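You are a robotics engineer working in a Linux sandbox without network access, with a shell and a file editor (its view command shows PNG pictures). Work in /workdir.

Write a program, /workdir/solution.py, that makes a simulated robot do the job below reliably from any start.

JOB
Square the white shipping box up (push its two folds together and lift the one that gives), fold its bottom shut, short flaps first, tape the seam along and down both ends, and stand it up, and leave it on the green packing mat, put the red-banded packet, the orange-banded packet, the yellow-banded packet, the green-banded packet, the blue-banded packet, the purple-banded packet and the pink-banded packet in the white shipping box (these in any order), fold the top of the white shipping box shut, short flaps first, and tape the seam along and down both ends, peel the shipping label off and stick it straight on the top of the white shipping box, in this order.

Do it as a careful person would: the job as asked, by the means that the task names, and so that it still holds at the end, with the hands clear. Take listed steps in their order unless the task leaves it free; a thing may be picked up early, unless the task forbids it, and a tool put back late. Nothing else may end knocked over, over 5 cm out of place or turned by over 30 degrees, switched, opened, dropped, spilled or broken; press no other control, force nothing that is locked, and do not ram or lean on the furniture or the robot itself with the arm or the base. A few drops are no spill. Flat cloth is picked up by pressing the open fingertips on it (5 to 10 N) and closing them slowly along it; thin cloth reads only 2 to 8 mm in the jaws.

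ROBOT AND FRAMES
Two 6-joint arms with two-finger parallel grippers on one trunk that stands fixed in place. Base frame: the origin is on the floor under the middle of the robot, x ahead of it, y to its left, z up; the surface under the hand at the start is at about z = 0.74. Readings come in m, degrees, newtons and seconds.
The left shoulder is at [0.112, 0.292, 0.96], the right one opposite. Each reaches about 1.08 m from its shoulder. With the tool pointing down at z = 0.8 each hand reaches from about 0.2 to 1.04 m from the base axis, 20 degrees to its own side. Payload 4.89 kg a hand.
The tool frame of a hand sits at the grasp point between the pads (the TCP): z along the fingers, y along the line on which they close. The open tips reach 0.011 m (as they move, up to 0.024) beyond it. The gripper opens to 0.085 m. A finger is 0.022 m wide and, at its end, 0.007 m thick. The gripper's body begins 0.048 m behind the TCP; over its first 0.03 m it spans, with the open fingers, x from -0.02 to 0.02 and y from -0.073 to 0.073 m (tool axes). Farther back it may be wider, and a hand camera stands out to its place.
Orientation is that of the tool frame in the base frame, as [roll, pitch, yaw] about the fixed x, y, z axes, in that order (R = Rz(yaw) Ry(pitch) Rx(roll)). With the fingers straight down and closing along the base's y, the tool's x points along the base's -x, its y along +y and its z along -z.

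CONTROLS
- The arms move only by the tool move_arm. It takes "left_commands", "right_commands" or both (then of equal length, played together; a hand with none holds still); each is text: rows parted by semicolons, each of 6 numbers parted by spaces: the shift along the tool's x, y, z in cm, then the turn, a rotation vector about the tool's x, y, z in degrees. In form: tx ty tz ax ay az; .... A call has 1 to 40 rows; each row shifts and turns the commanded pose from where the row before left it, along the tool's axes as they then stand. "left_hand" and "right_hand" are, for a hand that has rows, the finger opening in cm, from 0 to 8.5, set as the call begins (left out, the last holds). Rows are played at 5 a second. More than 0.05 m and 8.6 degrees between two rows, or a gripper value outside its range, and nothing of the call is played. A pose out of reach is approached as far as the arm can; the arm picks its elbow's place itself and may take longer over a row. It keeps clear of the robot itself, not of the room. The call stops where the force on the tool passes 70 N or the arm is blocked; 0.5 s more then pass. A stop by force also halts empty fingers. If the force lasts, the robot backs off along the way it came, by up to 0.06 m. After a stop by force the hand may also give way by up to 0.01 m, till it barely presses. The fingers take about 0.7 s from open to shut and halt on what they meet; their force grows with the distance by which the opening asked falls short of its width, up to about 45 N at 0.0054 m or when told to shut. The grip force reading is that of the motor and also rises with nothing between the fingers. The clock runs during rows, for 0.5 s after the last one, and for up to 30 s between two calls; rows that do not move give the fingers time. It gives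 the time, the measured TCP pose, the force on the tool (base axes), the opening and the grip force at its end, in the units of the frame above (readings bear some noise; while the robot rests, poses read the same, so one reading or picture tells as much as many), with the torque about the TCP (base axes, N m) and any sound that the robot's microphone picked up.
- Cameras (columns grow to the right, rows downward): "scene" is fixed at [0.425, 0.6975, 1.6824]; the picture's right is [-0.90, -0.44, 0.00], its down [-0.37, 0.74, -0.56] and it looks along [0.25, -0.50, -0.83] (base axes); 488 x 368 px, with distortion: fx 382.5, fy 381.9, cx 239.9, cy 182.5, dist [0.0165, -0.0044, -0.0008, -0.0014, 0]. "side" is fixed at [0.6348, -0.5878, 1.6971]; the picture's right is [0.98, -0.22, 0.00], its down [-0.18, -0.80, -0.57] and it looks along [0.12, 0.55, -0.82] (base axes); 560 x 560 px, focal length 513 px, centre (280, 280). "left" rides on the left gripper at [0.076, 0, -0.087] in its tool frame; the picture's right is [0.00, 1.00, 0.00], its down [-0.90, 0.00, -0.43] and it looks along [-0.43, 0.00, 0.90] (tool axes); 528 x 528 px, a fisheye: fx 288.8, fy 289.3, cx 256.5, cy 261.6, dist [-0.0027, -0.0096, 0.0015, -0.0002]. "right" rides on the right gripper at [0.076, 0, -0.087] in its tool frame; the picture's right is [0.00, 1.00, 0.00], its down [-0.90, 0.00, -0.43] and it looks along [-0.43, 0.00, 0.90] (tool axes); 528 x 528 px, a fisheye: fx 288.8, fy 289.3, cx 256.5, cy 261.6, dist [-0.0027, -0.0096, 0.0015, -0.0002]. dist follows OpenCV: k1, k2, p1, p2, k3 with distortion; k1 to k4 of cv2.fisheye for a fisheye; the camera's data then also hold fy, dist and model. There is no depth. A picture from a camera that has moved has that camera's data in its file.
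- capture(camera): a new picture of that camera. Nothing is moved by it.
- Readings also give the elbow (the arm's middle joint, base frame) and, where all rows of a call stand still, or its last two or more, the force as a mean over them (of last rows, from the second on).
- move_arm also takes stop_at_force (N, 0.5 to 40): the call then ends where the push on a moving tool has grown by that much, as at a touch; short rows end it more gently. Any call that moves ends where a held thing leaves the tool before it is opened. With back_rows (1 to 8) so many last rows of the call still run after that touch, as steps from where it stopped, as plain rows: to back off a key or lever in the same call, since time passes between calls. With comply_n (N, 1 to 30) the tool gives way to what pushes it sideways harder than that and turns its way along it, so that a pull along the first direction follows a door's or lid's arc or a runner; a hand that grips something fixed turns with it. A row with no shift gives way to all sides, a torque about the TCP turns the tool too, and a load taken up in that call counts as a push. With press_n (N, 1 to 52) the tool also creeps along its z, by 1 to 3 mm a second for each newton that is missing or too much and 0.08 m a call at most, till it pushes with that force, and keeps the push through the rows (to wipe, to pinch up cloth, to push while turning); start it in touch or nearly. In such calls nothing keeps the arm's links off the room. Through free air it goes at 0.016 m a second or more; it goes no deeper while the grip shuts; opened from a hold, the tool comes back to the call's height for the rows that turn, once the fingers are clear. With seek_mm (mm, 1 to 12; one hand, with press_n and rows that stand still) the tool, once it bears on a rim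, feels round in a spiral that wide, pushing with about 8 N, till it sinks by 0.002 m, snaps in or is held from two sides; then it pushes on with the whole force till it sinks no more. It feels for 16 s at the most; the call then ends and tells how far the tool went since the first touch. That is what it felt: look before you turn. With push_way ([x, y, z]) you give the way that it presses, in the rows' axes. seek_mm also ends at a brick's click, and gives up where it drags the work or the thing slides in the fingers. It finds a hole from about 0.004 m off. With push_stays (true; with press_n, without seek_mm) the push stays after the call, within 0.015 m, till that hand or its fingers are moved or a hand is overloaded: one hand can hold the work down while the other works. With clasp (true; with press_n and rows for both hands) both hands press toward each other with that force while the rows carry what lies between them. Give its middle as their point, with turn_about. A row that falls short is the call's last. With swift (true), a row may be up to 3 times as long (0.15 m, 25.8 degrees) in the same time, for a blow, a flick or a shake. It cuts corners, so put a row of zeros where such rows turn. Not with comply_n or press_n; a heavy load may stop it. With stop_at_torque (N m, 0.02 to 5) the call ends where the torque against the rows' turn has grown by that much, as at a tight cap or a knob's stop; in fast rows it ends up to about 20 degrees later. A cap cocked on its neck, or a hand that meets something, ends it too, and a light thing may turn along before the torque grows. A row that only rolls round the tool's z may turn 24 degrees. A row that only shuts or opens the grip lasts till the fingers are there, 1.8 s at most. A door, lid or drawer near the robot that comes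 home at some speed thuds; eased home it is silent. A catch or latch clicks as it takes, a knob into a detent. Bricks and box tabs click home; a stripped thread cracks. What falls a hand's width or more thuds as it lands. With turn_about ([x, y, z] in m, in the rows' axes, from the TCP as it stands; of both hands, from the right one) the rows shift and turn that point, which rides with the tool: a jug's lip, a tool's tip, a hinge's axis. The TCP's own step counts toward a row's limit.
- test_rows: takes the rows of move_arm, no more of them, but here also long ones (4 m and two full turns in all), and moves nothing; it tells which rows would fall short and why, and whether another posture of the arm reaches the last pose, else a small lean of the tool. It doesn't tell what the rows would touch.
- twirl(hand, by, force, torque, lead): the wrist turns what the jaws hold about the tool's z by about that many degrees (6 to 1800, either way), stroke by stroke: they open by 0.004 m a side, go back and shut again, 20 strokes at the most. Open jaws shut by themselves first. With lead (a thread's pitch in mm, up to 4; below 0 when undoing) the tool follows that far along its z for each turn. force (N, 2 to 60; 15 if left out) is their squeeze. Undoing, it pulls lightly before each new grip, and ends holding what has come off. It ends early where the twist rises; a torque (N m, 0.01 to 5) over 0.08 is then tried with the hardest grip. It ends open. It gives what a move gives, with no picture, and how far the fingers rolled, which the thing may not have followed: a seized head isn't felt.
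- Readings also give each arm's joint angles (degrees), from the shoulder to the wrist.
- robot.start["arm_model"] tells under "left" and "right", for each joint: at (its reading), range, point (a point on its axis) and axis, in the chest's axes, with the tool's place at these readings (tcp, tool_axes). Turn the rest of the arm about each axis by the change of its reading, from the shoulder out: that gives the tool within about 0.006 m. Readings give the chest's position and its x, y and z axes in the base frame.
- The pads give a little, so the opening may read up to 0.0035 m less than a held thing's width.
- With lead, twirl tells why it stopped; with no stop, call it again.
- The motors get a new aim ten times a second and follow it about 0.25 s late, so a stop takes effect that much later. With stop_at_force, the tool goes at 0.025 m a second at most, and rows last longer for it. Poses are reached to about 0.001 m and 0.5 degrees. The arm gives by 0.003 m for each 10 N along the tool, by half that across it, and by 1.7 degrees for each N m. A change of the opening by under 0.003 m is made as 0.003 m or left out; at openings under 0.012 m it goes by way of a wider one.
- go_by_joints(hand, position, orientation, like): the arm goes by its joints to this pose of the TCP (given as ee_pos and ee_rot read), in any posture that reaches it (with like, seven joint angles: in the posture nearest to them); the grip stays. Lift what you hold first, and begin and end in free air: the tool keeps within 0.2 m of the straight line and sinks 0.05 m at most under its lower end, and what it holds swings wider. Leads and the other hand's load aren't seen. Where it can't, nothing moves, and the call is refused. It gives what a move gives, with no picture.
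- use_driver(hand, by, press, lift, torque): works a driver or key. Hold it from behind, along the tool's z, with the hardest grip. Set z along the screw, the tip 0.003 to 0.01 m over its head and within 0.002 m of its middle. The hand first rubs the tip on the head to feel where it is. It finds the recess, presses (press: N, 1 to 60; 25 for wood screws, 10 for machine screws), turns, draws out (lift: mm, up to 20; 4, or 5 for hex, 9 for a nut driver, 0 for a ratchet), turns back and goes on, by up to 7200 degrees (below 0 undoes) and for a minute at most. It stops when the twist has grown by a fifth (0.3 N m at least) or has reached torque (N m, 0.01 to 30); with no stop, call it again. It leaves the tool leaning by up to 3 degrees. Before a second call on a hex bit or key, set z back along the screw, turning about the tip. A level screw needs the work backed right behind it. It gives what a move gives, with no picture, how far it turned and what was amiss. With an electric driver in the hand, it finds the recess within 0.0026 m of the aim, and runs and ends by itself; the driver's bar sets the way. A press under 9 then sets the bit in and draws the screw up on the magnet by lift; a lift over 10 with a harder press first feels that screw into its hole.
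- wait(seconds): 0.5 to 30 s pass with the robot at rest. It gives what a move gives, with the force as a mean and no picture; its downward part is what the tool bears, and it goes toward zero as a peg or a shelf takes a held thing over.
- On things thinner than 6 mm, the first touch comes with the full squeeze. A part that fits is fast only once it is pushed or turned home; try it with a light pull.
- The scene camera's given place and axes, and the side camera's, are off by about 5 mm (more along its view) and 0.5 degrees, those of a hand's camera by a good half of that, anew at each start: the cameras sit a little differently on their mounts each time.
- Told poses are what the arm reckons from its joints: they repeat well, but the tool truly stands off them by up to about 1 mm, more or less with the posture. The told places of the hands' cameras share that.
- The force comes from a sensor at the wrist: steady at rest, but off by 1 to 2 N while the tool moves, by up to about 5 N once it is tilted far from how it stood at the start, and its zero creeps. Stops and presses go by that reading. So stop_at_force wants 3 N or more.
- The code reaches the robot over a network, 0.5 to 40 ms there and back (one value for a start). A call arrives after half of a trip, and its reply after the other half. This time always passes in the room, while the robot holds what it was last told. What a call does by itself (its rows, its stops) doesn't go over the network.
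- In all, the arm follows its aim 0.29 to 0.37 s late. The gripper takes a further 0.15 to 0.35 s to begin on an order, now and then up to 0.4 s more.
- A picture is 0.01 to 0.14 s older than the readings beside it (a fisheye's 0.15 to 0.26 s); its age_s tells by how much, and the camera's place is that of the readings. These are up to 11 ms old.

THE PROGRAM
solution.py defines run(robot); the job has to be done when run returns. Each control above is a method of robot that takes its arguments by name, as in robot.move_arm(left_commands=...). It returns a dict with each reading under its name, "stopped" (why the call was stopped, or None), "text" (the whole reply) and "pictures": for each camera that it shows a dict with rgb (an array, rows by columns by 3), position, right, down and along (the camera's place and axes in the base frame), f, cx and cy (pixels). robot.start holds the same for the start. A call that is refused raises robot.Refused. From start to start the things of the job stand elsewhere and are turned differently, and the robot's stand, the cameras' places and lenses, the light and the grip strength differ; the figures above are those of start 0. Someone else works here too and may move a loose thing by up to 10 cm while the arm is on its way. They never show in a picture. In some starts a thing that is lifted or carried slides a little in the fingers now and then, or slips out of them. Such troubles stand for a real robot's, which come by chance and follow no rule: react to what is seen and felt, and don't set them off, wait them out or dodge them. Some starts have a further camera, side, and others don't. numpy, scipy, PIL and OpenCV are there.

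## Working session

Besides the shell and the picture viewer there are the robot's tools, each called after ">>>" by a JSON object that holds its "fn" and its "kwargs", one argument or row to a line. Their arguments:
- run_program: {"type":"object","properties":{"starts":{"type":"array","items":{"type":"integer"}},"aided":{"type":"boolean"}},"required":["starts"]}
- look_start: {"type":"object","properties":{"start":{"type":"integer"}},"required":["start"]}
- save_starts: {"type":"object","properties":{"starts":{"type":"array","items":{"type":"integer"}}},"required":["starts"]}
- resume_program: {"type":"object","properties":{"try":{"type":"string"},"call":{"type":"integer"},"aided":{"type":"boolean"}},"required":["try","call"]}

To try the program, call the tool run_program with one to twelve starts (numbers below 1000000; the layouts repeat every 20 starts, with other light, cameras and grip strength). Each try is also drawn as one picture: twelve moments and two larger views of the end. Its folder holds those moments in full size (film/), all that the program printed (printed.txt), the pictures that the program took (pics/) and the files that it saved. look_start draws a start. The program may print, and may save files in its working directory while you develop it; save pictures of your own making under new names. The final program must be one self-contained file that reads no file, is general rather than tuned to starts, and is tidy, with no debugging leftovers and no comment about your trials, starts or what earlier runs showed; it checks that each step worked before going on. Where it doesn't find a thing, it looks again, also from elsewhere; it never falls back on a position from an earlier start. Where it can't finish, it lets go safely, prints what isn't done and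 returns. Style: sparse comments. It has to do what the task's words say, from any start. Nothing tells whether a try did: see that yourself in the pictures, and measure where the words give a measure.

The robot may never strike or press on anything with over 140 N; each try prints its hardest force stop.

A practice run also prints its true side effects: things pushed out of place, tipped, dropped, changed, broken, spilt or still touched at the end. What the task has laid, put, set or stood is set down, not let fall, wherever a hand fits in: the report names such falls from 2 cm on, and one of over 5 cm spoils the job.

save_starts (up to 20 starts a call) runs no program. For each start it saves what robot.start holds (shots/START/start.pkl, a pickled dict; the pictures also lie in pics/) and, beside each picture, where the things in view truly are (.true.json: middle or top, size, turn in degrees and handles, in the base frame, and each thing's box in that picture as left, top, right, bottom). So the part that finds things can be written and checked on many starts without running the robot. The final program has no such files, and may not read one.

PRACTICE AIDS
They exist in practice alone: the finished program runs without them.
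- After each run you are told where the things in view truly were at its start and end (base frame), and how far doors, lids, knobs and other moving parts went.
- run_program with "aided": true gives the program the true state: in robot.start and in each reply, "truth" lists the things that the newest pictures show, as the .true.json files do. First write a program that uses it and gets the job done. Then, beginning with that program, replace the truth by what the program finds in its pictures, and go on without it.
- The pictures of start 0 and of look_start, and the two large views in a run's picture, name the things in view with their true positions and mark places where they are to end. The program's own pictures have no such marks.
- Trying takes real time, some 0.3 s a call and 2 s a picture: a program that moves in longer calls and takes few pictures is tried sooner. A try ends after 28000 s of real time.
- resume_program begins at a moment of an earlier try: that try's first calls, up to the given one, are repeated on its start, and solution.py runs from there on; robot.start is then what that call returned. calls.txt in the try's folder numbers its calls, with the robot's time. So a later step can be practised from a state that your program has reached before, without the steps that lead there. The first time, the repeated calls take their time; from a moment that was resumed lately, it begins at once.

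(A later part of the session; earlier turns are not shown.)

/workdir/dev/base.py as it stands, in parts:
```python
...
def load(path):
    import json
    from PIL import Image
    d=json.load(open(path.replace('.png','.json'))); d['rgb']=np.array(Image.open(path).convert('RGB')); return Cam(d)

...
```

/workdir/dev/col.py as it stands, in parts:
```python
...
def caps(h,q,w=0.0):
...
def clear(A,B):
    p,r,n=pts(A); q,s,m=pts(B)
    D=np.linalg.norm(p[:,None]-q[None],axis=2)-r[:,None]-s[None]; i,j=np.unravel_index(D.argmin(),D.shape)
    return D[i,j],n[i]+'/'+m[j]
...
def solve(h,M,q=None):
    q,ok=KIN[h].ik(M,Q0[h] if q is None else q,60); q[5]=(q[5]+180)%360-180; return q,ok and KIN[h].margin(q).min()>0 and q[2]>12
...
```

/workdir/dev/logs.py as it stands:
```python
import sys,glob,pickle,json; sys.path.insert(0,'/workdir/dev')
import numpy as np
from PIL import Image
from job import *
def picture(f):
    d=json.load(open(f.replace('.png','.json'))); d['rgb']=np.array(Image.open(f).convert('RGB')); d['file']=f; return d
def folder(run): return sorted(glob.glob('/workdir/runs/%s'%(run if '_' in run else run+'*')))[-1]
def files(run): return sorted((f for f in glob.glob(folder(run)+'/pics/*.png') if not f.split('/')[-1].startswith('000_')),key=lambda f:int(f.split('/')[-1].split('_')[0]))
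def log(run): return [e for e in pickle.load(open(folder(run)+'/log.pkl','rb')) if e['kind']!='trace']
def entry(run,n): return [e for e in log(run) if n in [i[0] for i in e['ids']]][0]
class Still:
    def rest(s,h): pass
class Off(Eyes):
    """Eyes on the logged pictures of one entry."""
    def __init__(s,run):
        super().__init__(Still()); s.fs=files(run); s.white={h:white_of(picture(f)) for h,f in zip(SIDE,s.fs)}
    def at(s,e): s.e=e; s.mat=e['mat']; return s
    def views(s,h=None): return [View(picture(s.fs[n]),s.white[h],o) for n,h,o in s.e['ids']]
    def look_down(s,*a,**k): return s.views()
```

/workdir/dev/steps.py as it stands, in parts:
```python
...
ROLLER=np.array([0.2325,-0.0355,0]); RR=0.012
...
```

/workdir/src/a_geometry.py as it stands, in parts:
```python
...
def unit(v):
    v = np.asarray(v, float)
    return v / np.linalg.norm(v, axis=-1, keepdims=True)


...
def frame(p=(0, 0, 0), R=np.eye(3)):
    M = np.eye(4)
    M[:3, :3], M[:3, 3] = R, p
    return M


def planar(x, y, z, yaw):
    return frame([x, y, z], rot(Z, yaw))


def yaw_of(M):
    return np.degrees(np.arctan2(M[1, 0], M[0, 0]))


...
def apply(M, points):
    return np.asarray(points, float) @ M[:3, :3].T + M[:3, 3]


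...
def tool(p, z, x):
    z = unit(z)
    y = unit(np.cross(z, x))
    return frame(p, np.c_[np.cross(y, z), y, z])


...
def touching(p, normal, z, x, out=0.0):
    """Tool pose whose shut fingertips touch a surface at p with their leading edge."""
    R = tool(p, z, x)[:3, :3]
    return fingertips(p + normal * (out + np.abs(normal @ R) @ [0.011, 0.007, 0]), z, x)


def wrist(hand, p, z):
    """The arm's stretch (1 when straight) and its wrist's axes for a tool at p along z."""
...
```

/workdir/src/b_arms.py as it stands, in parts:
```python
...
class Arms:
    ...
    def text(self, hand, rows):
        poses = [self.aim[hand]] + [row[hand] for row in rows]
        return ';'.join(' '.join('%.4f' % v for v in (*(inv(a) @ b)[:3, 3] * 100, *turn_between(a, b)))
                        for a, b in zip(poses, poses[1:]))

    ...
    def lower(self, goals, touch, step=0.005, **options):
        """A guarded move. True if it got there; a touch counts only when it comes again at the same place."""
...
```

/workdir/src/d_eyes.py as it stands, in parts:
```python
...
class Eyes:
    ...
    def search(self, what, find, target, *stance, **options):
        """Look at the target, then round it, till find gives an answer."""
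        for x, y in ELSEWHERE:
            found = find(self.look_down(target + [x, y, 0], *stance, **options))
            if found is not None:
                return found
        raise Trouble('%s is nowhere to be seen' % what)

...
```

```bash
cd /workdir && ls runs/049_start105 && cat runs/049_start105/printed.txt | cut -c1-600 && head -c 1500 runs/049_start105/calls.txt; cat dev/mock.py dev/kin.py
```

```text
calls.txt
film
film.png
log.pkl
pics
printed.txt
solution.py
84 box_is_at False true off [3. 4. 1.] pic [12, 13]
Setback: the box has moved
86   (call 37)
96 OTHER SHAPE bw=97 lw=83 rw=83 pic [16, 17]
524 box_is_at False true off [ 0.  1. -1.] pic [60]
Setback: the box has moved
542   (call 225)
1035 clock: 1035.2
left_ee_pos: [0.6073, 0.1202, 0.8647]
left_ee_rot: [-135.7, 0.2, 179.8]
left_wrist_force: [-0.3, -2.5, 21.3]
left_torque: [-0.4, 0.09, 0.04]
left_gripper_width: 0.0
left_grip_force: 33.7
left_joint angles: [-0.3, 27.3, 0.0, 112.6, 139.6, 45.7, -0.7]
left_elbow: [0.2547, 0.4141, 1.3382]
Setback: a pose is out of reach
1038   (call 416)
1099 TAPE NOT WHOLE [105, 106]
1255 clock: 1255.3
left_ee_pos: [0.6068, 0.1244, 0.8646]
left_ee_rot: [-135.7, -0.1, 179.2]
left_wrist_force: [-3.6, -0.7, 21.2]
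left_torque: [-0.46, 0.06, -0.05]
left_gripper_width: 0.0
left_grip_force: 33.9
left_joint angles: [-0.8, 27.1, 0.0, 112.4, 137.8, 45.7, -2.2]
left_elbow: [0.254, 0.4161, 1.337
Setback: a pose is out of reach
1258   (call 515)
1338 label hover [0.006 0.   ]
1436 label on True (array([33., -5., 52.]), np.float64(1.0), 0, [0.845, 0.845])
square@0[bw=178; bw=97 lw=83 rw=83] fold@53[bbf=50 fbf=50] tape@88[sag0] stand@181[] put@205[] fold@320[ltf=87 rtf=87; ltf=87 rtf=86; btf=51 ftf=51 ltf=88 rtf=88] tape@355[sag0] stick@539[]
grip 41 t 1444 calls 593 box[3 4 1] gun[3 4 1] hold[2 1 2] packet[1 4 4] label[2 3 0]
1 4.1 s move_arm
2 4.1 s capture
3 4.3 s capture
4 6.4 s move_arm
5 6.4 s capture
6 6.5 s capture
7 13.1 s move_arm
8 13.1 s capture
9 13.2 s capture
10 15.3 s move_arm
11 17.2 s move_arm
12 18.6 s move_arm
13 20.1 s move_arm
14 21.5 s move_arm
15 24.6 s move_arm
16 26.2 s move_arm
17 30.9 s move_arm
18 30.9 s capture
19 31.0 s capture
20 37.4 s move_arm
21 37.4 s capture
22 37.5 s capture
23 42.7 s move_arm
24 44.4 s move_arm
25 48.8 s move_arm
26 51.0 s move_arm
27 54.3 s move_arm
28 66.8 s wait
29 70.2 s move_arm
30 71.7 s move_arm
31 76.0 s move_arm
32 76.0 s capture
33 76.1 s capture
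34 83.6 s move_arm
35 83.6 s capture
36 83.7 s capture
37 86.5 s move_arm
38 93.4 s move_arm
39 93.4 s capture
40 93.5 s capture
41 96.3 s move_arm
42 96.3 s capture
43 96.4 s capture
44 104.1 s move_arm
45 110.5 s move_arm
46 112.6 s move_arm
47 116.8 s move_arm
48 118.4 s move_arm
49 119.6 s move_arm
50 121.1 s move_arm
51 129.2 s move_arm
52 129.2 s capture
53 129.3 s capture
54 133.2 s move_arm
55 133.2 s capture
56 133.3 s capture
57 135.0 s move_arm
58 143.3 s move_arm
59 155.8 s wait
60 158.1 s move_arm
61 159.4 s move_arm
62 162.8 s move_arm
63 162.8 s capture
64 162.9 s capture
65 166.9 s move_arm
66 166.9 s capture
67 167.0 s capture
68 173.7 s move_arm
69 175.8 s move_arm
70 180.0 s move_arm
71 181.9 s move_arm
72 183.1 s move_arm
73 184.6 s move_arm
74 188.9 s move_arm
75 188.9 s capture
76 188.9 s capture
77 193.3 s move_arm
78 193.3 s capture
79 193.4 s capture
80 195.4 s move_"""Kinematic stand-in: plays the motion code without the simulator, reports reach and clearances."""
import sys; sys.path.insert(0,'/workdir/dev')
import job
from job import *
import col
class Mock(job.Arms):
    def __init__(s,mat):
        s.aim={h:s.rest_pose(h) for h in SIDE}; s.sounds=[]; s.w={h:0.085 for h in SIDE}; s.mat=mat; s.tag=''; s.worst={}; s.q={h:None for h in SIDE}; s.gun=None; s.n=0; s.width=0.022; s.ticks=0
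    def force(s,h): s.ticks+=1; return np.zeros(3)
    def opening(s,h): return s.width
    def wait(s,t): pass
    def press(s,*a): return 0
    def note(s,k,v,why=''):
        k=(s.tag,k)
        if k not in s.worst or v<s.worst[k][0]: s.worst[k]=(v,why)
    def pose(s,h): return s.aim[h]
    def move(s,ways,step=0.04,turn=7.5,grip=None,still=0,touch=None,carrying=False,**k):
        ways={h:[w] if isinstance(w,np.ndarray) else list(w) for h,w in ways.items()}
        for h in ways:
            if grip is not None: s.w[h]=grip
        for row in s.rows(ways,max(step,0.025),turn):
            s.aim.update(row); C={}
            for h in SIDE:
                P=s.aim[h]
                if h in row:
                    st,_,ac=wrist(h,P[:3,3],P[:3,2])
                    s.note('reach',0.99-st,h); s.note('j7',(175-abs(roll_of(h,P)))/1000,h); s.note('sing',0.96-abs(ac@P[:3,2]),h)
                    q,ok=col.solve(h,P,s.q[h]); s.q[h]=q if ok else None
                elif s.q[h] is None: s.q[h],_=col.solve(h,P)
                if s.q[h] is None: continue
                C[h]=col.caps(h,s.q[h],s.w[h])
                if h=='right' and s.gun is not None: C[h]+=col.gun_caps(P@inv(s.gun))
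                if h not in row: continue
                p,r,n=col.pts(C[h]); mx,my=s.mat
                def boxd(name,lo,hi,skip=()):
                    d=np.linalg.norm(np.maximum(np.maximum(np.array(lo)-p,p-np.array(hi)),0),axis=1)-r+np.isin(n,skip); s.note(name,d.min(),h+' '+n[d.argmin()])
                boxd('table',[mx-0.19,-1,0.7],[2,1,0.74],('fin','roller','plate','roll','handle') if 'seam' not in s.tag else ('fin',))
                if s.gun is None and 'gun' not in s.tag: boxd('gun',[mx-0.06,my-0.36,0.74],[mx+0.2,my-0.235,0.797])
                if 'label' not in s.tag: boxd('feeder',[mx-0.13,my-0.6,0.74],[mx+0.25,my-0.39,0.816])
                if 'packet' not in s.tag: boxd('packets',[mx-0.19,my+0.24,0.74],[mx+0.3,my+0.6,0.761])
                ok=np.abs(p[:,1]-my)<0.2+r; d=((mx+0.175-p[:,0])*cos(30)+(p[:,2]-0.74)*sin(30))-r+~ok+(p[:,2]>1.1); s.note('poster',d.min(),h+' '+n[d.argmin()])
            if len(C)==2: s.note('arms',*col.clear(C['left'],C['right']))
        return False
    def report(s,lim=0.012):
        return ['%s:%s=%.0f(%s)'%(t,k,v*1000,w) for (t,k),(v,w) in s.worst.items() if v<(lim if k not in('reach','j7','sing') else 0.002)]
from base import *
class Kin:
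    def __init__(s,m,chest):
        keep=[0,1,3,4,5,6]
        s.at=np.array(m['at'])[keep]; s.lim=np.array(m['range'])[keep]
        s.pt=np.array(m['point'])[keep]+chest; s.ax=np.array([unit(m['axis'][i]) for i in keep])
        s.M=T(np.array(m['tcp'])+chest,Rot.from_matrix(np.array(m['tool_axes']).T).as_matrix())
        s.K=[np.array([[0,-a[2],a[1]],[a[2],0,-a[0]],[-a[1],a[0],0]]) for a in s.ax]
    def fk(s,q,full=False):
        A=np.eye(4); P=[];W=[]
        for i,t in enumerate(np.radians(q-s.at)):
            P.append(A[:3,:3]@s.pt[i]+A[:3,3]); W.append(A[:3,:3]@s.ax[i])
            R=np.eye(3)+np.sin(t)*s.K[i]+(1-np.cos(t))*s.K[i]@s.K[i]
            A=A@T(s.pt[i]-R@s.pt[i],R)
        return (A@s.M,np.array(P),np.array(W)) if full else A@s.M
    def ik(s,M,q,it=30):
        q=np.array(q,float)
        for _ in range(it):
            A,P,W=s.fk(q,True)
            e=np.r_[M[:3,3]-A[:3,3],0.3*cv2.Rodrigues(M[:3,:3]@A[:3,:3].T)[0].ravel()]
            if np.abs(e).max()<1e-4: return q,True
            J=np.r_[np.cross(W,A[:3,3]-P).T,0.3*W.T]
            d=J.T@np.linalg.solve(J@J.T+1e-5*np.eye(6),e)
            q+=np.degrees(d)*min(1,0.4/np.abs(d).max())
        return q,False
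    def margin(s,q): return np.minimum(q-s.lim[:,0],s.lim[:,1]-q)
def kins(start): return {h:Kin(start['arm_model'][h],np.array(start['chest position'])) for h in('left','right')}
def q_of(r,h): return np.array(r[h+'_joint angles'])[[0,1,3,4,5,6]]
```

```bash
cd /workdir && for s in 101 102 104 107 108; do echo == $s; cat runs/049_start$s/printed.txt | cut -c1-260 | head -40; done
```

```text
== 101
Setback: the load slipped out of the fingers
256   (call 108)
Setback: the fingers landed on the tape gun
279   (call 117)
Setback: the fingers landed on the tape gun
307   (call 127)
Setback: the fingers landed on the tape gun
336   (call 137)
Setback: the fingers landed on the tape gun
364   (call 147)
Given up: the tape gun could not be put back. Not done: tape its bottom, stand it up, put the packets in, fold its top shut, tape its top, stick the label on.
square@0[bw=178; bw=96 lw=84 rw=84] fold@62[lbf=87 rw=92; lbf=87; bbf=50 fbf=50 lbf=88] tape@97[]
grip 38 t 374 calls 149 box[4 7 2] gun[3 4 0]
== 102
216 OFF hold [ 1.2 -0.3 -7.2] pic [29]
226 OFF hold [ 1.   0.3 -6.8] pic [30]
242 OFF hold [ 1.  -0.9 -7.1] pic [31]
290 OFF hold [ 1.1  0.  -6.3] pic [32]
307 OFF hold [ 0.7 -1.8 -7.1] pic [33]
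472 box_is_at False true off [1. 2. 0.] pic [53]
Setback: the box has moved
490   (call 201)
562 box_is_at False true off [ 4.  3. -1.] pic [58]
Setback: the box has moved
581   (call 229)
658 box_is_at False true off [4. 1. 0.] pic [63]
Setback: the box has moved
676   (call 257)
741 box_is_at False true off [ 0.  3. -0.] pic [68]
Setback: the box has moved
758   (call 285)
825 box_is_at False true off [ 0.  3. -1.] pic [75]
Setback: the box has moved
840   (call 317)
906 box_is_at False true off [ 0.  3. -0.] pic [80]
Setback: the box has moved
923   (call 346)
970 short by 0.0034
993 box_is_at False true off [0. 3. 0.] pic [86]
Setback: the box has moved
1010   (call 377)
1189 OFF hold [ 0.8 -0.1 -7.2] pic [108]
1200 OFF hold [ 0.9 -0.9 -7.2] pic [109]
1217 OFF hold [ 0.7  0.6 -6.3] pic [110]
1261 OFF hold [ 1.  -0.5 -7.3] pic [111]
1276 OFF hold [-0.1 -1.2 -6.9] pic [112]
1366 label hover None
Setback: the label has moved
1369   (call 521)
1385 label on False (array([ 104., -472.,   22.]), np.float64(60.0), 0, [0.815, 0.816])
1403 label hover None
Setback: the label has moved
1405   (call 533)
1421 label on False (array([ 104., -472.,   22.]), np.float64(60.0), 0, [0.815, 0.816])
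== 104
Given up: not in the box: the packets banded green. Not done: put the packets in, fold its top shut, tape its top, stick the label on.
square@0[bw=178] fold@45[bbf=51 fbf=50 lw=88] tape@80[sag1; bw=92 lw=88; rw=88] stand@178[lw=88 rw=88; rw=88] put@202[]
grip 38 t 1073 calls 434 box[2 4 1] gun[2 1 1] hold[1 0 5] packet[3 4 5]
== 107
264 OFF hold [ 4.4 -0.5 -6.6] pic [35]
275 OFF hold [ 4.2 -0.1 -6.9] pic [36]
289 OFF hold [ 3.7  0.7 -6.1] pic [37]
332 OFF hold [ 3.8 -0.5 -6.6] pic [38]
Setback: the right hand met nothing to press on
355   (call 150)
421 TAPE NOT WHOLE [45, 46]
488 OFF hold [ 3.8  0.5 -6.8] pic [54]
500 OFF hold [ 3.3 -0.1 -6.3] pic [55]
525 OFF hold [ 3.7  1.  -5.9] pic [56]
568 OFF hold [ 4.1 -0.5 -7.3] pic [57]
585 OFF hold [ 2.9 -1.8 -7.4] pic [58]
758 box_is_at False true off [-2.  2. -0.] pic [79]
Setback: the box has moved
777   (call 322)
916 box_is_at False true off [ 4.  4. -1.] pic [88]
Setback: the box has moved
933   (call 374)
1059 short by 0.0035
Given up: not in the box: the packets banded orange, green. Not done: put the packets in, fold its top shut, tape its top, stick the label on.
square@0[bw=178; bw=97 lw=83 rw=83] fold@58[lbf=88; bbf=51 fbf=51] tape@93[sag12] stand@278[] put@302[]
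grip 27 t 1361 calls 572 box[4 6 2] gun[3 5 1] hold[4 2 7] packet[2 3 4]
== 108
608 box_is_at False true off [3. 1. 0.] pic [62]
Setback: the box has moved
624   (call 248)
701 short by 0.0045
725 box_is_at False true off [-2.  0. -0.] pic [69]
Setback: the box has moved
743   (call 289)
784 short by 0.0047
1042 clock: 1041.6
left_ee_pos: [0.6168, 0.07, 0.8653]
left_ee_rot: [-135.6, -1.9, 177.6]
left_wrist_force: [-4.6, -1.7, 20.6]
left_torque: [-0.09, 0.05, 0.04]
left_gripper_width: 0.0
left_grip_force: 23.3
left_joint angles: [4.7, 30.7, 0.0, 106.6, 137.7, 45.6, 3.2]
left_elbow: [0.2758, 0.395, 1.3248]
ri
Setback: a pose is out of reach
1044   (call 414)
1125 label hover [0.0027 0.25  ]
1224 label on True (array([37., -0., 52.]), np.float64(0.0), 0, [0.845, 0.846])
square@0[bw=178; bw=93 lw=87 rw=87] fold@44[rbf=88; bbf=50 fbf=50 lw=88] tape@79[sag10; bw=92 lw=88; lw=88] stand@167[lw=88 rw=88; rw=88] put@191[lw=88] fold@322[ltf=88 lw=88 rtf=86; bw=92 ltf=88 rtf=86; btf=51 ftf=51 ltf=88 rtf=88] tape@357[sag10] stick@438[]
grip 29 t 1231 calls 492 box[3 2 1] gun[1 3 1] hold[3 2 1] packet[1 3 4] label[1 1 0]
```

```bash
cd /workdir && cat dev/col.py && python3 - <<'E'
import pickle,numpy as np,json,glob
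s=pickle.load(open('shots/0/start.pkl','rb'))
print(s['arm_model']['right']['range'])
for st in range(20):
    T={}
    for f in glob.glob(f'/workdir/shots/{st}/pics/*.true.json'):
        for t in json.load(open(f))['things']: T[t['name']]=t
    print(st,T['green packing mat']['top'][:2],'label',T['shipping label']['centre'][:2],T['shipping label']['yaw'],'gun',T['blue tape gun']['centre'][:2],T['blue tape gun']['yaw'])
E
sed -n 405,420p runs/049_start105/calls.txt
```

```text
from steps import *
import pickle
S0=pickle.load(open('/workdir/shots/0/start.pkl','rb')); KIN=kins(S0)
def caps(h,q,w=0.0):
    A,P,W=KIN[h].fk(q,True); z=A[:3,2]; c=A[:3,3]-0.242*z
    off=(P[1]-P[0]); lat=unit(P[4]-P[3])
    L=[('up',P[1],P[2]+off,0.06),('elb',P[2]+off*1.15,P[2],0.06),('fore',P[2],P[3],0.045),('w1',P[3]-0.02*lat,P[4]+0.01*lat,0.045),
       ('w2',P[4],c+0.015*unit(c-P[4]),0.045),('w3',c-0.015*z,A[:3,3]-0.10*z,0.042),
       ('kn',ap(A,[0,-0.045,-0.06]),ap(A,[0,0.045,-0.06]),0.025),
       ('cam',ap(A,[0.04,0,-0.12]),ap(A,[0.076,0,-0.092]),0.02),('cam2',ap(A,[-0.05,0,-0.125]),ap(A,[-0.05,0,-0.105]),0.022)]
    for s in (-1,1): L.append(('fin',ap(A,[0,s*(w/2+0.004),reach_tip(w)-0.011]),ap(A,[0,s*(0.015+w/2),-0.04]),0.011))
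    return L
def gun_caps(G):
    return [('handle',ap(G,[-0.05,0,0]),ap(G,[0.07,0,0]),0.018),*[('roll',ap(G,[0.125+0.035*np.cos(a),0.026+0.035*np.sin(a),0]),ap(G,[0.125+0.035*np.cos(a+1.57),0.026+0.035*np.sin(a+1.57),0]),0.028) for a in (0,1.57,3.14,4.71)],
            ('plate',ap(G,[0.07,-0.01,-0.02]),ap(G,[0.225,-0.03,-0.02]),0.014),('roller',ap(G,[0.2325,-0.0355,-0.02]),ap(G,[0.2325,-0.0355,0.02]),0.012)]
ts=np.linspace(0,1,9)[:,None]
def pts(L): return np.concatenate([a+(b-a)*ts for _,a,b,_ in L]),np.repeat([r for *_,r in L],len(ts)),np.repeat([n for n,*_ in L],len(ts))
def clear(A,B):
    p,r,n=pts(A); q,s,m=pts(B)
    D=np.linalg.norm(p[:,None]-q[None],axis=2)-r[:,None]-s[None]; i,j=np.unravel_index(D.argmin(),D.shape)
    return D[i,j],n[i]+'/'+m[j]
def floor(L,edge,skip=('fin',)):
    p,r,n=pts([l for l in L if l[0] not in skip]); d=np.hypot(np.maximum(p[:,2]-TABLE,0),np.maximum(edge-p[:,0],0))-r
    return d.min(),n[d.argmin()]
Q0={'left':np.array([10,20,90,110,90,0.]),'right':np.array([10,20,90,110,90,0.])}
def solve(h,M,q=None):
    q,ok=KIN[h].ik(M,Q0[h] if q is None else q,60); q[5]=(q[5]+180)%360-180; return q,ok and KIN[h].margin(q).min()>0 and q[2]>12
def holdT(th,x=0.05): return tool([x,0,0],[np.sin(np.radians(th)),0,-np.cos(np.radians(th))],-Y)
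[[-170.0, 170.0], [-95.0, 112.0], [0.0, 0.0], [2.0, 164.0], [-66.0, 273.0], [-170.0, 170.0], [-175.0, 175.0]]
405 1013.6 s move_arm
406 1016.6 s move_arm
407 1019.3 s move_arm
408 1019.3 s capture
409 1026.3 s move_arm
410 1027.9 s move_arm
411 1029.4 s move_arm
412 1031.4 s move_arm
413 1032.9 s move_arm
414 1034.3 s move_arm
415 1035.2 s move_arm
416 1037.8 s move_arm
417 1041.1 s move_arm
418 1049.8 s move_arm
419 1052.2 s move_arm
420 1055.7 s move_armTraceback (most recent call last):
  File "<stdin>", line 8, in <module>
KeyError: 'blue tape gun'
```

```bash
cd /workdir && cat > /tmp/e1.py <<'E'
import sys; sys.path.insert(0,'/workdir/dev')
from logs import *
import col
for run in ('049_start105','049_start108'):
  L=log(run)
  box=[e for e in L if e['kind']=='box_is_at'][-1]['args'][1]
  held=[e for e in L if e['kind']=='hold_on_gun'][-1]['result']
  print(box[:3,3],yaw_of(box))
  def gun(y, z, lean, x=0.0):
        R = rot(X, -lean) @ np.c_[-Z, -Y, -X]
        return box @ frame(np.array([x, y, z]) - R @ ROLLER, R) @ held
  wall, top = HALF_L + ROLLER_RADIUS, LID + ROLLER_RADIUS
  q=None
  def beside(height):
        z = box[:3, :3] @ unit([-0.75, -0.6, -1])
        return touching(apply(box, [0.071, 0.085, height]), Z, z, -X)
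  ql,_=col.solve('left',beside(LID))
  for p in [(0.124, top + 0.004, 22), (HALF_L + 0.004, top + 0.004, 40), (wall + 0.003, top - 0.003, 60),(wall + 0.004, 0.048, 70),(wall-0.01,0.048,70),(wall-0.01,0.025,70),(wall-0.01,0.002,70)]:
    P=gun(*p); q,ok=col.solve('right',P,q)
    C=col.caps('right',q,0.022)
    print(np.round(p,3),P[:3,3],P[:3,2],q.round(0),ok,np.round(wrist('right',P[:3,3],P[:3,2])[0],3),col.clear(col.caps('left',ql,0),C))
E
python3 /tmp/e1.py
```

```text
[ 0.6277 -0.0021  0.7925] 50.595
[ 0.124  0.068 22.   ] [0.5047 0.1012 1.0465] [ 0.6948  0.5534 -0.4594] [ 38.  20. 117. 200.  90. -25.] True 0.523 (np.float64(0.09592395245168886), 'cam/fin')
[ 0.138  0.068 40.   ] [0.4513 0.145  1.0261] [ 0.7975  0.469  -0.3795] [ 51.  27. 115. 209. 109. -36.] True 0.54 (np.float64(0.08261032037005603), 'w1/fin')
[ 0.149  0.062 60.   ] [0.4035 0.1843 0.9776] [ 0.8829  0.3988 -0.2477] [ 61.  41. 109. 222. 125. -53.] True 0.586 (np.float64(0.08658794995493499), 'w1/fin')
[ 0.15   0.048 70.   ] [0.3878 0.1972 0.9374] [ 0.9111  0.3756 -0.1695] [ 64.  50. 104. 231. 131. -64.] True 0.619 (np.float64(0.08675993899371302), 'up/w2')
[ 0.136  0.048 70.   ] [0.3986 0.1883 0.9374] [ 0.9111  0.3756 -0.1695] [ 63.  50. 105. 232. 129. -64.] True 0.611 (np.float64(0.08834677950947044), 'cam/fin')
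[ 0.136  0.025 70.   ] [0.3986 0.1883 0.9144] [ 0.9111  0.3756 -0.1695] [ 63.  53. 104. 234. 129. -64.] True 0.617 (np.float64(0.08761010790431682), 'cam/fin')
[ 0.136  0.002 70.   ] [0.3986 0.1883 0.8914] [ 0.9111  0.3756 -0.1695] [ 63.  56. 103. 236. 129. -64.] True 0.623 (np.float64(0.09127439773441606), 'cam/fin')
[ 0.6274 -0.0578  0.7925] 47.338000000000015
[ 0.124  0.068 22.   ] [0.51   0.0541 1.0503] [ 0.6985  0.407  -0.5887] [ 37.  13. 118. 186.  95. -24.] True 0.515 (np.float64(0.09444013143327734), 'cam/fin')
[ 0.138  0.068 40.   ] [0.4584 0.1016 1.0292] [ 0.8237  0.2916 -0.4864] [ 50.  22. 116. 195. 117. -31.] True 0.532 (np.float64(0.08402257140063803), 'cam/fin')
[ 0.149  0.062 60.   ] [0.4122 0.1442 0.9796] [ 0.9279  0.1955 -0.3174] [ 62.  37. 110. 210. 136. -45.] True 0.576 (np.float64(0.078626394157202), 'up/w2')
[ 0.15   0.048 70.   ] [0.3971 0.1581 0.9388] [ 0.9623  0.1638 -0.2171] [ 65.  48. 105. 221. 143. -57.] True 0.613 (np.float64(0.06758706845239988), 'up/w2')
[ 0.136  0.048 70.   ] [0.4074 0.1487 0.9388] [ 0.9623  0.1638 -0.2171] [ 63.  47. 106. 223. 142. -58.] True 0.605 (np.float64(0.08016388873239809), 'up/w2')
[ 0.136  0.025 70.   ] [0.4074 0.1487 0.9158] [ 0.9623  0.1638 -0.2171] [ 63.  50. 105. 225. 142. -58.] True 0.609 (np.float64(0.08723361188110408), 'up/w2')
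[ 0.136  0.002 70.   ] [0.4074 0.1487 0.8928] [ 0.9623  0.1638 -0.2171] [ 63.  53. 104. 227. 142. -58.] True 0.615 (np.float64(0.09363309906899275), 'cam/fin')
```

```bash
cd /workdir && cat > solution.py <<'E'
import sys; sys.path.insert(0,'/workdir/dev')
from job import *
def run(robot):
    arms=Arms(robot); arms.rest()
    wall, top = HALF_L + ROLLER_RADIUS, LID + ROLLER_RADIUS
    first=True
    for x in (0.628,0.643,0.658,0.673):
      for y in (-0.06,0,0.05):
        o=[]
        for dyaw in (-4,0,4):
          for sag in (0,12):
            pv=frame(GUN_GRASP[:3,3]); held=pv@frame(R=rot(Y,-sag))@inv(pv)@GUN_GRASP
            box=planar(x,y,TABLE+LID,44-62*(x-.75)+100*y+dyaw)
            def gun(y, z, lean, x=0.0):
                R = rot(X, -lean) @ np.c_[-Z, -Y, -X]
                return box @ frame(np.array([x, y, z]) - R @ ROLLER, R) @ held
            way=[gun(-wall-0.04,0.08,-25),gun(0,0.1,22)]+[gun(*p) for p in [(0.124, top + 0.004, 22), (HALF_L + 0.004, top + 0.004, 40), (wall + 0.003, top - 0.003, 60),(wall + 0.004, 0.048, 70),(wall-0.006,0.048,70),(wall-0.006,0.025,70),(wall-0.006,0.002,70),(wall+0.004,0.002,70),(wall+0.012,0.002,45)]]
            rows=arms.rows({'right':way},0.3,30)
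            r=robot.test_rows(right_commands=arms.text('right',rows))
            t=r['text']
            if first: print(len(rows),t[:900]); first=False
            m=re.findall(r'[Rr]ows? [^\n]*',t)
            o.append('%d/%d:%s'%(dyaw,sag,'ok' if 'short' not in t or 'no row' in t.lower() else t[:0]+str(len(rows))+' '+(m[0][:30] if m else '?')))
        print(x,y,' | '.join(o))
E
```

```text
(no output)
```

>>> {"fn": "run_program", "kwargs": {
  "starts": [0],
  "aided": true
}}

```text
start 0: the program ran to its end; ended at 6 s after 73 calls; force stops 0; side effects: none; picture: runs/050_start0/film.png
truly, at the start (base frame, m): white shipping box middle [0.74, 0.135, 0.742], turned -90.0 degrees; green packing mat top [0.748, 0.05, 0.74], turned 90.0 degrees; red-banded packet middle [0.609, 0.363, 0.75], turned -157.0 degrees; white shipping box inside top [0.695, 0.135, 0.828], turned -90.0 degrees; orange-banded packet middle [0.72, 0.345, 0.75], turned -92.0 degrees; yellow-banded packet middle [0.846, 0.328, 0.75], turned 8.0 degrees; green-banded packet middle [0.919, 0.456, 0.75], turned 60.0 degrees; blue-banded packet middle [0.605, 0.477, 0.75], turned -121.0 degrees; purple-banded packet middle [0.745, 0.571, 0.75], turned -177.0 degrees; pink-banded packet middle [0.802, 0.459, 0.75], turned -40.0 degrees; shipping label middle [0.798, -0.415, 0.815], turned -90.0 degrees; white shipping box back bottom flap middle [0.646, -0.035, 0.752], turned to 0.0 degrees (shut 90.0, open 0.0); white shipping box right bottom flap middle [0.65, -0.08, 0.745], turned to -0.0 degrees (shut 90.0, open 0.0); white shipping box front bottom flap middle [0.646, 0.135, 0.742], turned to 0.0 degrees (shut 90.0, open 0.0); white shipping box back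 wall middle [0.74, -0.035, 0.752], turned to 178.0 degrees (shut 90.0, open 0.0); white shipping box right wall middle [0.74, -0.08, 0.745], turned to 2.0 degrees (shut 90.0, open 0.0)
truly, at the end (base frame, m): white shipping box middle [0.74, 0.135, 0.742], turned -90.0 degrees; green packing mat top [0.748, 0.05, 0.74], turned 90.0 degrees; red-banded packet middle [0.609, 0.363, 0.75], turned -157.0 degrees; white shipping box inside top [0.695, 0.135, 0.828], turned -90.0 degrees; orange-banded packet middle [0.72, 0.345, 0.75], turned -92.0 degrees; yellow-banded packet middle [0.846, 0.328, 0.75], turned 8.0 degrees; green-banded packet middle [0.919, 0.456, 0.75], turned 60.0 degrees; blue-banded packet middle [0.605, 0.477, 0.75], turned -121.0 degrees; purple-banded packet middle [0.745, 0.571, 0.75], turned -177.0 degrees; pink-banded packet middle [0.802, 0.459, 0.75], turned -40.0 degrees; shipping label middle [0.798, -0.415, 0.815], turned -90.0 degrees
truly, parts that move: white shipping box back bottom flap turns from 90 (shut) to 0 (open) degrees: 0 at the start, 0 to 0 on the way, 0 at the end; white shipping box right bottom flap turns from 90 (shut) to 0 (open) degrees: -0 at the start, -0 to -0 on the way, -0 at the end; white shipping box front bottom flap turns from 90 (shut) to 0 (open) degrees: 0 at the start, 0 to 0 on the way, 0 at the end; white shipping box back wall turns from 90 (shut) to 0 (open) degrees: 178 at the start, 178 to 178 on the way, 178 at the end; white shipping box right wall turns from 90 (shut) to 0 (open) degrees: 2 at the start, 2 to 2 on the way, 2 at the end
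3: the arm would  | 0/0:14 row 12, 13 (row 12: the arm wo | 0/12:14 row 12, 13 (row 12: the arm wo | 4/0:14 row 12, 13 (row 12: the arm wo | 4/12:14 row 12, 13 (row 12: the arm wo
0.628 0 -4/0:14 row 12, 13 (row 12: the arm wo | -4/12:14 row 9, 10, 11, 12, 13 (row 9:  | 0/0:14 row 12, 13 (row 12: the arm wo | 0/12:14 row 12, 13 (row 12: the arm wo | 4/0:14 row 12, 13 (row 12: the arm wo | 4/12:14 row 12, 13 (row 12: the arm wo
0.628 0.05 -4/0:14 row 12, 13 (row 12: the arm wo | -4/12:14 row 9, 10, 11, 12, 13, 14 (row | 0/0:14 row 12, 13 (row 12: the arm wo | 0/12:14 row 12, 13 (row 12: the arm wo | 4/0:14 row 12, 13 (row 12: the arm wo | 4/12:14 row 12, 13 (row 12: the arm wo
0.643 -0.06 -4/0:14 row 12, 13 (row 12: the arm wo | -4/12:ok | 0/0:14 row 12, 13 (row 12: the arm wo | 0/12:14 row 12, 13 (row 12: the arm wo | 4/0:14 row 12, 13 (row 12: the arm wo | 4/12:14 row 12, 13 (row 12: the arm wo
0.643 0 -4/0:14 row 12, 13 (row 12: the arm wo | -4/12:14 row 9, 12, 13 (row 9: the arm  | 0/0:14 row 12, 13 (row 12: the arm wo | 0/12:14 row 12, 13 (row 12: the arm wo | 4/0:14 row 12, 13 (row 12: the arm wo | 4/12:14 row 12, 13 (row 12: the arm wo
0.643 0.05 -4/0:14 row 12, 13 (row 12: the arm wo | -4/12:14 row 9, 10, 11, 12, 13 (row 9:  | 0/0:14 row 12, 13 (row 12: the arm wo | 0/12:14 row 12, 13 (row 12: the arm wo | 4/0:14 row 12, 13 (row 12: the arm wo | 4/12:14 row 12, 13 (row 12: the arm wo
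0.658 -0.06 -4/0:ok | -4/12:ok | 0/0:14 row 13 (row 13: the arm would  | 0/12:ok | 4/0:14 row 12, 13 (row 12: the arm wo | 4/12:14 row 12, 13 (row 12: the arm wo
0.658 0 -4/0:14 row 12, 13 (row 12: the arm wo | -4/12:14 row 9, 13 (row 9: the arm woul | 0/0:14 row 12, 13 (row 12: the arm wo | 0/12:14 row 12, 13 (row 12: the arm wo | 4/0:14 row 12, 13 (row 12: the arm wo | 4/12:14 row 12, 13 (row 12: the arm wo
0.658 0.05 -4/0:14 row 12, 13 (row 12: the arm wo | -4/12:14 row 9, 10, 11, 12, 13 (row 9:  | 0/0:14 row 12, 13 (row 12: the arm wo | 0/12:14 row 12, 13 (row 12: the arm wo | 4/0:14 row 12, 13 (row 12: the arm wo | 4/12:14 row 12, 13 (row 12: the arm wo
0.673 -0.06 -4/0:ok | -4/12:ok | 0/0:ok | 0/12:ok | 4/0:ok | 4/12:ok
0.673 0 -4/0:ok | -4/12:ok | 0/0:ok | 0/12:ok | 4/0:14 row 13 (row 13: the arm would  | 4/12:14 row 13 (row 13: the arm would 
0.673 0.05 -4/0:ok | -4/12:14 row 9, 10, 11, 12, 13 (row 9:  | 0/0:14 row 12, 13 (row 12: the arm wo | 0/12:14 row 12, 13 (row 12: the arm wo | 4/0:14 row 12, 13 (row 12: the arm wo | 4/12:14 row 12, 13 (row 12: the arm wo
```

```bash
cd /workdir && head -c 1500 runs/050_start0/printed.txt
```

```text
14 right hand would fall short: row 12, 13 (row 12: the arm would meet the robot's body; short by 0.02 m and 0.0 degrees; another posture of the arm reaches the last pose)
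0.628 -0.06 -4/0:14 row 12, 13 (row 12: the arm wo | -4/12:14 row 13 (row 13: the arm would  | 0/0:14 row 12, 13 (row 12: the arm wo | 0/12:14 row 12, 13 (row 12: the arm wo | 4/0:14 row 12, 13 (row 12: the arm wo | 4/12:14 row 12, 13 (row 12: the arm wo
0.628 0 -4/0:14 row 12, 13 (row 12: the arm wo | -4/12:14 row 9, 10, 11, 12, 13 (row 9:  | 0/0:14 row 12, 13 (row 12: the arm wo | 0/12:14 row 12, 13 (row 12: the arm wo | 4/0:14 row 12, 13 (row 12: the arm wo | 4/12:14 row 12, 13 (row 12: the arm wo
0.628 0.05 -4/0:14 row 12, 13 (row 12: the arm wo | -4/12:14 row 9, 10, 11, 12, 13, 14 (row | 0/0:14 row 12, 13 (row 12: the arm wo | 0/12:14 row 12, 13 (row 12: the arm wo | 4/0:14 row 12, 13 (row 12: the arm wo | 4/12:14 row 12, 13 (row 12: the arm wo
0.643 -0.06 -4/0:14 row 12, 13 (row 12: the arm wo | -4/12:ok | 0/0:14 row 12, 13 (row 12: the arm wo | 0/12:14 row 12, 13 (row 12: the arm wo | 4/0:14 row 12, 13 (row 12: the arm wo | 4/12:14 row 12, 13 (row 12: the arm wo
0.643 0 -4/0:14 row 12, 13 (row 12: the arm wo | -4/12:14 row 9, 12, 13 (row 9: the arm  | 0/0:14 row 12, 13 (row 12: the arm wo | 0/12:14 row 12, 13 (row 12: the arm wo | 4/0:14 row 12, 13 (row 12: the arm wo | 4/12:14 row 12, 13 (row 12: the arm wo
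0.643 0.05 -4/0:14 row 12, 13 (row 12: the arm wo | -4/12:14 row 9, 10, 11, 12, 13 (row 9:  |
```

```bash
cd /workdir && cat > solution.py <<'E'
import sys; sys.path.insert(0,'/workdir/dev')
from job import *
import pickle
def run(robot):
    arms=Arms(robot); arms.rest()
    arms.go('left',tool([0.35,0.85,1.1],-Z,-X))
    wall, top = HALF_L + ROLLER_RADIUS, LID + ROLLER_RADIUS
    rng=np.random.default_rng(0); D=[]
    def gun(box,held,y, z, lean, x=0.0):
        R = rot(X, -lean) @ np.c_[-Z, -Y, -X]
        return box @ frame(np.array([x, y, z]) - R @ ROLLER, R) @ held
    b0=planar(0.72,0,TABLE+LID,46)
    arms.go('right',[gun(b0,GUN_GRASP,0,0.2,10),gun(b0,GUN_GRASP,wall,0.12,55)])
    for i in range(70):
        y=rng.uniform(-0.13,0.08); yaw=rng.uniform(30,60); sag=rng.uniform(0,13); lean=rng.uniform(55,75); z=rng.choice([0.002,0.002,0.025,0.048])
        pv=frame(GUN_GRASP[:3,3]); held=pv@frame(R=rot(Y,-sag))@inv(pv)@GUN_GRASP
        xs=np.arange(0.72,0.56,-0.005)
        way=[gun(planar(x,y,TABLE+LID,yaw),held,wall-0.006,z,lean) for x in xs]
        rows=[{'right':P} for P in way]
        t=robot.test_rows(right_commands=arms.text('right',rows))['text']
        m=re.search(r'\(row (\d+): ([^;]*);',t)
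        D.append((y,yaw,sag,lean,z,xs[int(m.group(1))-1] if m else None,m and m.group(2),way[int(m.group(1))-1] if m else way[-1]))
    pickle.dump(D,open('body.pkl','wb'))
    print(set(d[6] for d in D))
E
```

```text
(no output)
```

>>> {"fn": "run_program", "kwargs": {
  "starts": [0],
  "aided": true
}}

```text
start 0: the program ran to its end; ended at 14 s after 73 calls; force stops 0; side effects: none; picture: runs/051_start0/film.png
truly, at the start (base frame, m): white shipping box middle [0.74, 0.135, 0.742], turned -90.0 degrees; green packing mat top [0.748, 0.05, 0.74], turned 90.0 degrees; red-banded packet middle [0.609, 0.363, 0.75], turned -157.0 degrees; white shipping box inside top [0.695, 0.135, 0.828], turned -90.0 degrees; orange-banded packet middle [0.72, 0.345, 0.75], turned -92.0 degrees; yellow-banded packet middle [0.846, 0.328, 0.75], turned 8.0 degrees; green-banded packet middle [0.919, 0.456, 0.75], turned 60.0 degrees; blue-banded packet middle [0.605, 0.477, 0.75], turned -121.0 degrees; purple-banded packet middle [0.745, 0.571, 0.75], turned -177.0 degrees; pink-banded packet middle [0.802, 0.459, 0.75], turned -40.0 degrees; shipping label middle [0.798, -0.415, 0.815], turned -90.0 degrees; white shipping box back bottom flap middle [0.646, -0.035, 0.752], turned to 0.0 degrees (shut 90.0, open 0.0); white shipping box right bottom flap middle [0.65, -0.08, 0.745], turned to -0.0 degrees (shut 90.0, open 0.0); white shipping box front bottom flap middle [0.646, 0.135, 0.742], turned to 0.0 degrees (shut 90.0, open 0.0); white shipping box back wall middle [0.74, -0.035, 0.752], turned to 178.0 degrees (shut 90.0, open 0.0); white shipping box right wall middle [0.74, -0.08, 0.745], turned to 2.0 degrees (shut 90.0, open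 0.0)
truly, at the end (base frame, m): white shipping box middle [0.74, 0.135, 0.742], turned -90.0 degrees; green packing mat top [0.748, 0.05, 0.74], turned 90.0 degrees; red-banded packet middle [0.609, 0.363, 0.75], turned -157.0 degrees; white shipping box inside top [0.695, 0.135, 0.828], turned -90.0 degrees; orange-banded packet middle [0.72, 0.345, 0.75], turned -92.0 degrees; yellow-banded packet middle [0.846, 0.328, 0.75], turned 8.0 degrees; green-banded packet middle [0.919, 0.456, 0.75], turned 60.0 degrees; blue-banded packet middle [0.605, 0.477, 0.75], turned -121.0 degrees; purple-banded packet middle [0.745, 0.571, 0.75], turned -177.0 degrees; pink-banded packet middle [0.802, 0.459, 0.75], turned -40.0 degrees; shipping label middle [0.798, -0.415, 0.815], turned -90.0 degrees; white shipping box left bottom flap middle [0.65, 0.18, 0.749], turned to 0.0 degrees (shut 90.0, open 0.0); white shipping box front bottom flap middle [0.646, 0.135, 0.742], turned to 0.0 degrees (shut 90.0, open 0.0); white shipping box left wall middle [0.74, 0.18, 0.749], turned to 2.0 degrees (shut 90.0, open 0.0); white shipping box back bottom flap middle [0.646, -0.035, 0.752], turned to 0.0 degrees (shut 90.0, open 0.0); white shipping box right bottom flap middle [0.65, -0.08, 0.745], turned to -0.0 degrees (shut 90.0, open 0.0)
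truly, parts that move: white shipping box back bottom flap turns from 90 (shut) to 0 (open) degrees: 0 at the start, 0 to 0 on the way, 0 at the end; white shipping box right bottom flap turns from 90 (shut) to 0 (open) degrees: -0 at the start, -0 to -0 on the way, -0 at the end; white shipping box front bottom flap turns from 90 (shut) to 0 (open) degrees: 0 at the start, 0 to 0 on the way, 0 at the end; white shipping box back wall turns from 90 (shut) to 0 (open) degrees: 178 at the start, 178 to 178 on the way, 178 at the end; white shipping box right wall turns from 90 (shut) to 0 (open) degrees: 2 at the start, 2 to 2 on the way, 2 at the end; white shipping box left bottom flap turns from 90 (shut) to 0 (open) degrees: 0 at the start, 0 to 0 on the way, 0 at the end; white shipping box left wall turns from 90 (shut) to 0 (open) degrees: 2 at the start, 2 to 2 on the way, 2 at the end
{None, "the arm would meet the robot's body", 'the arm would meet the other arm'}
```

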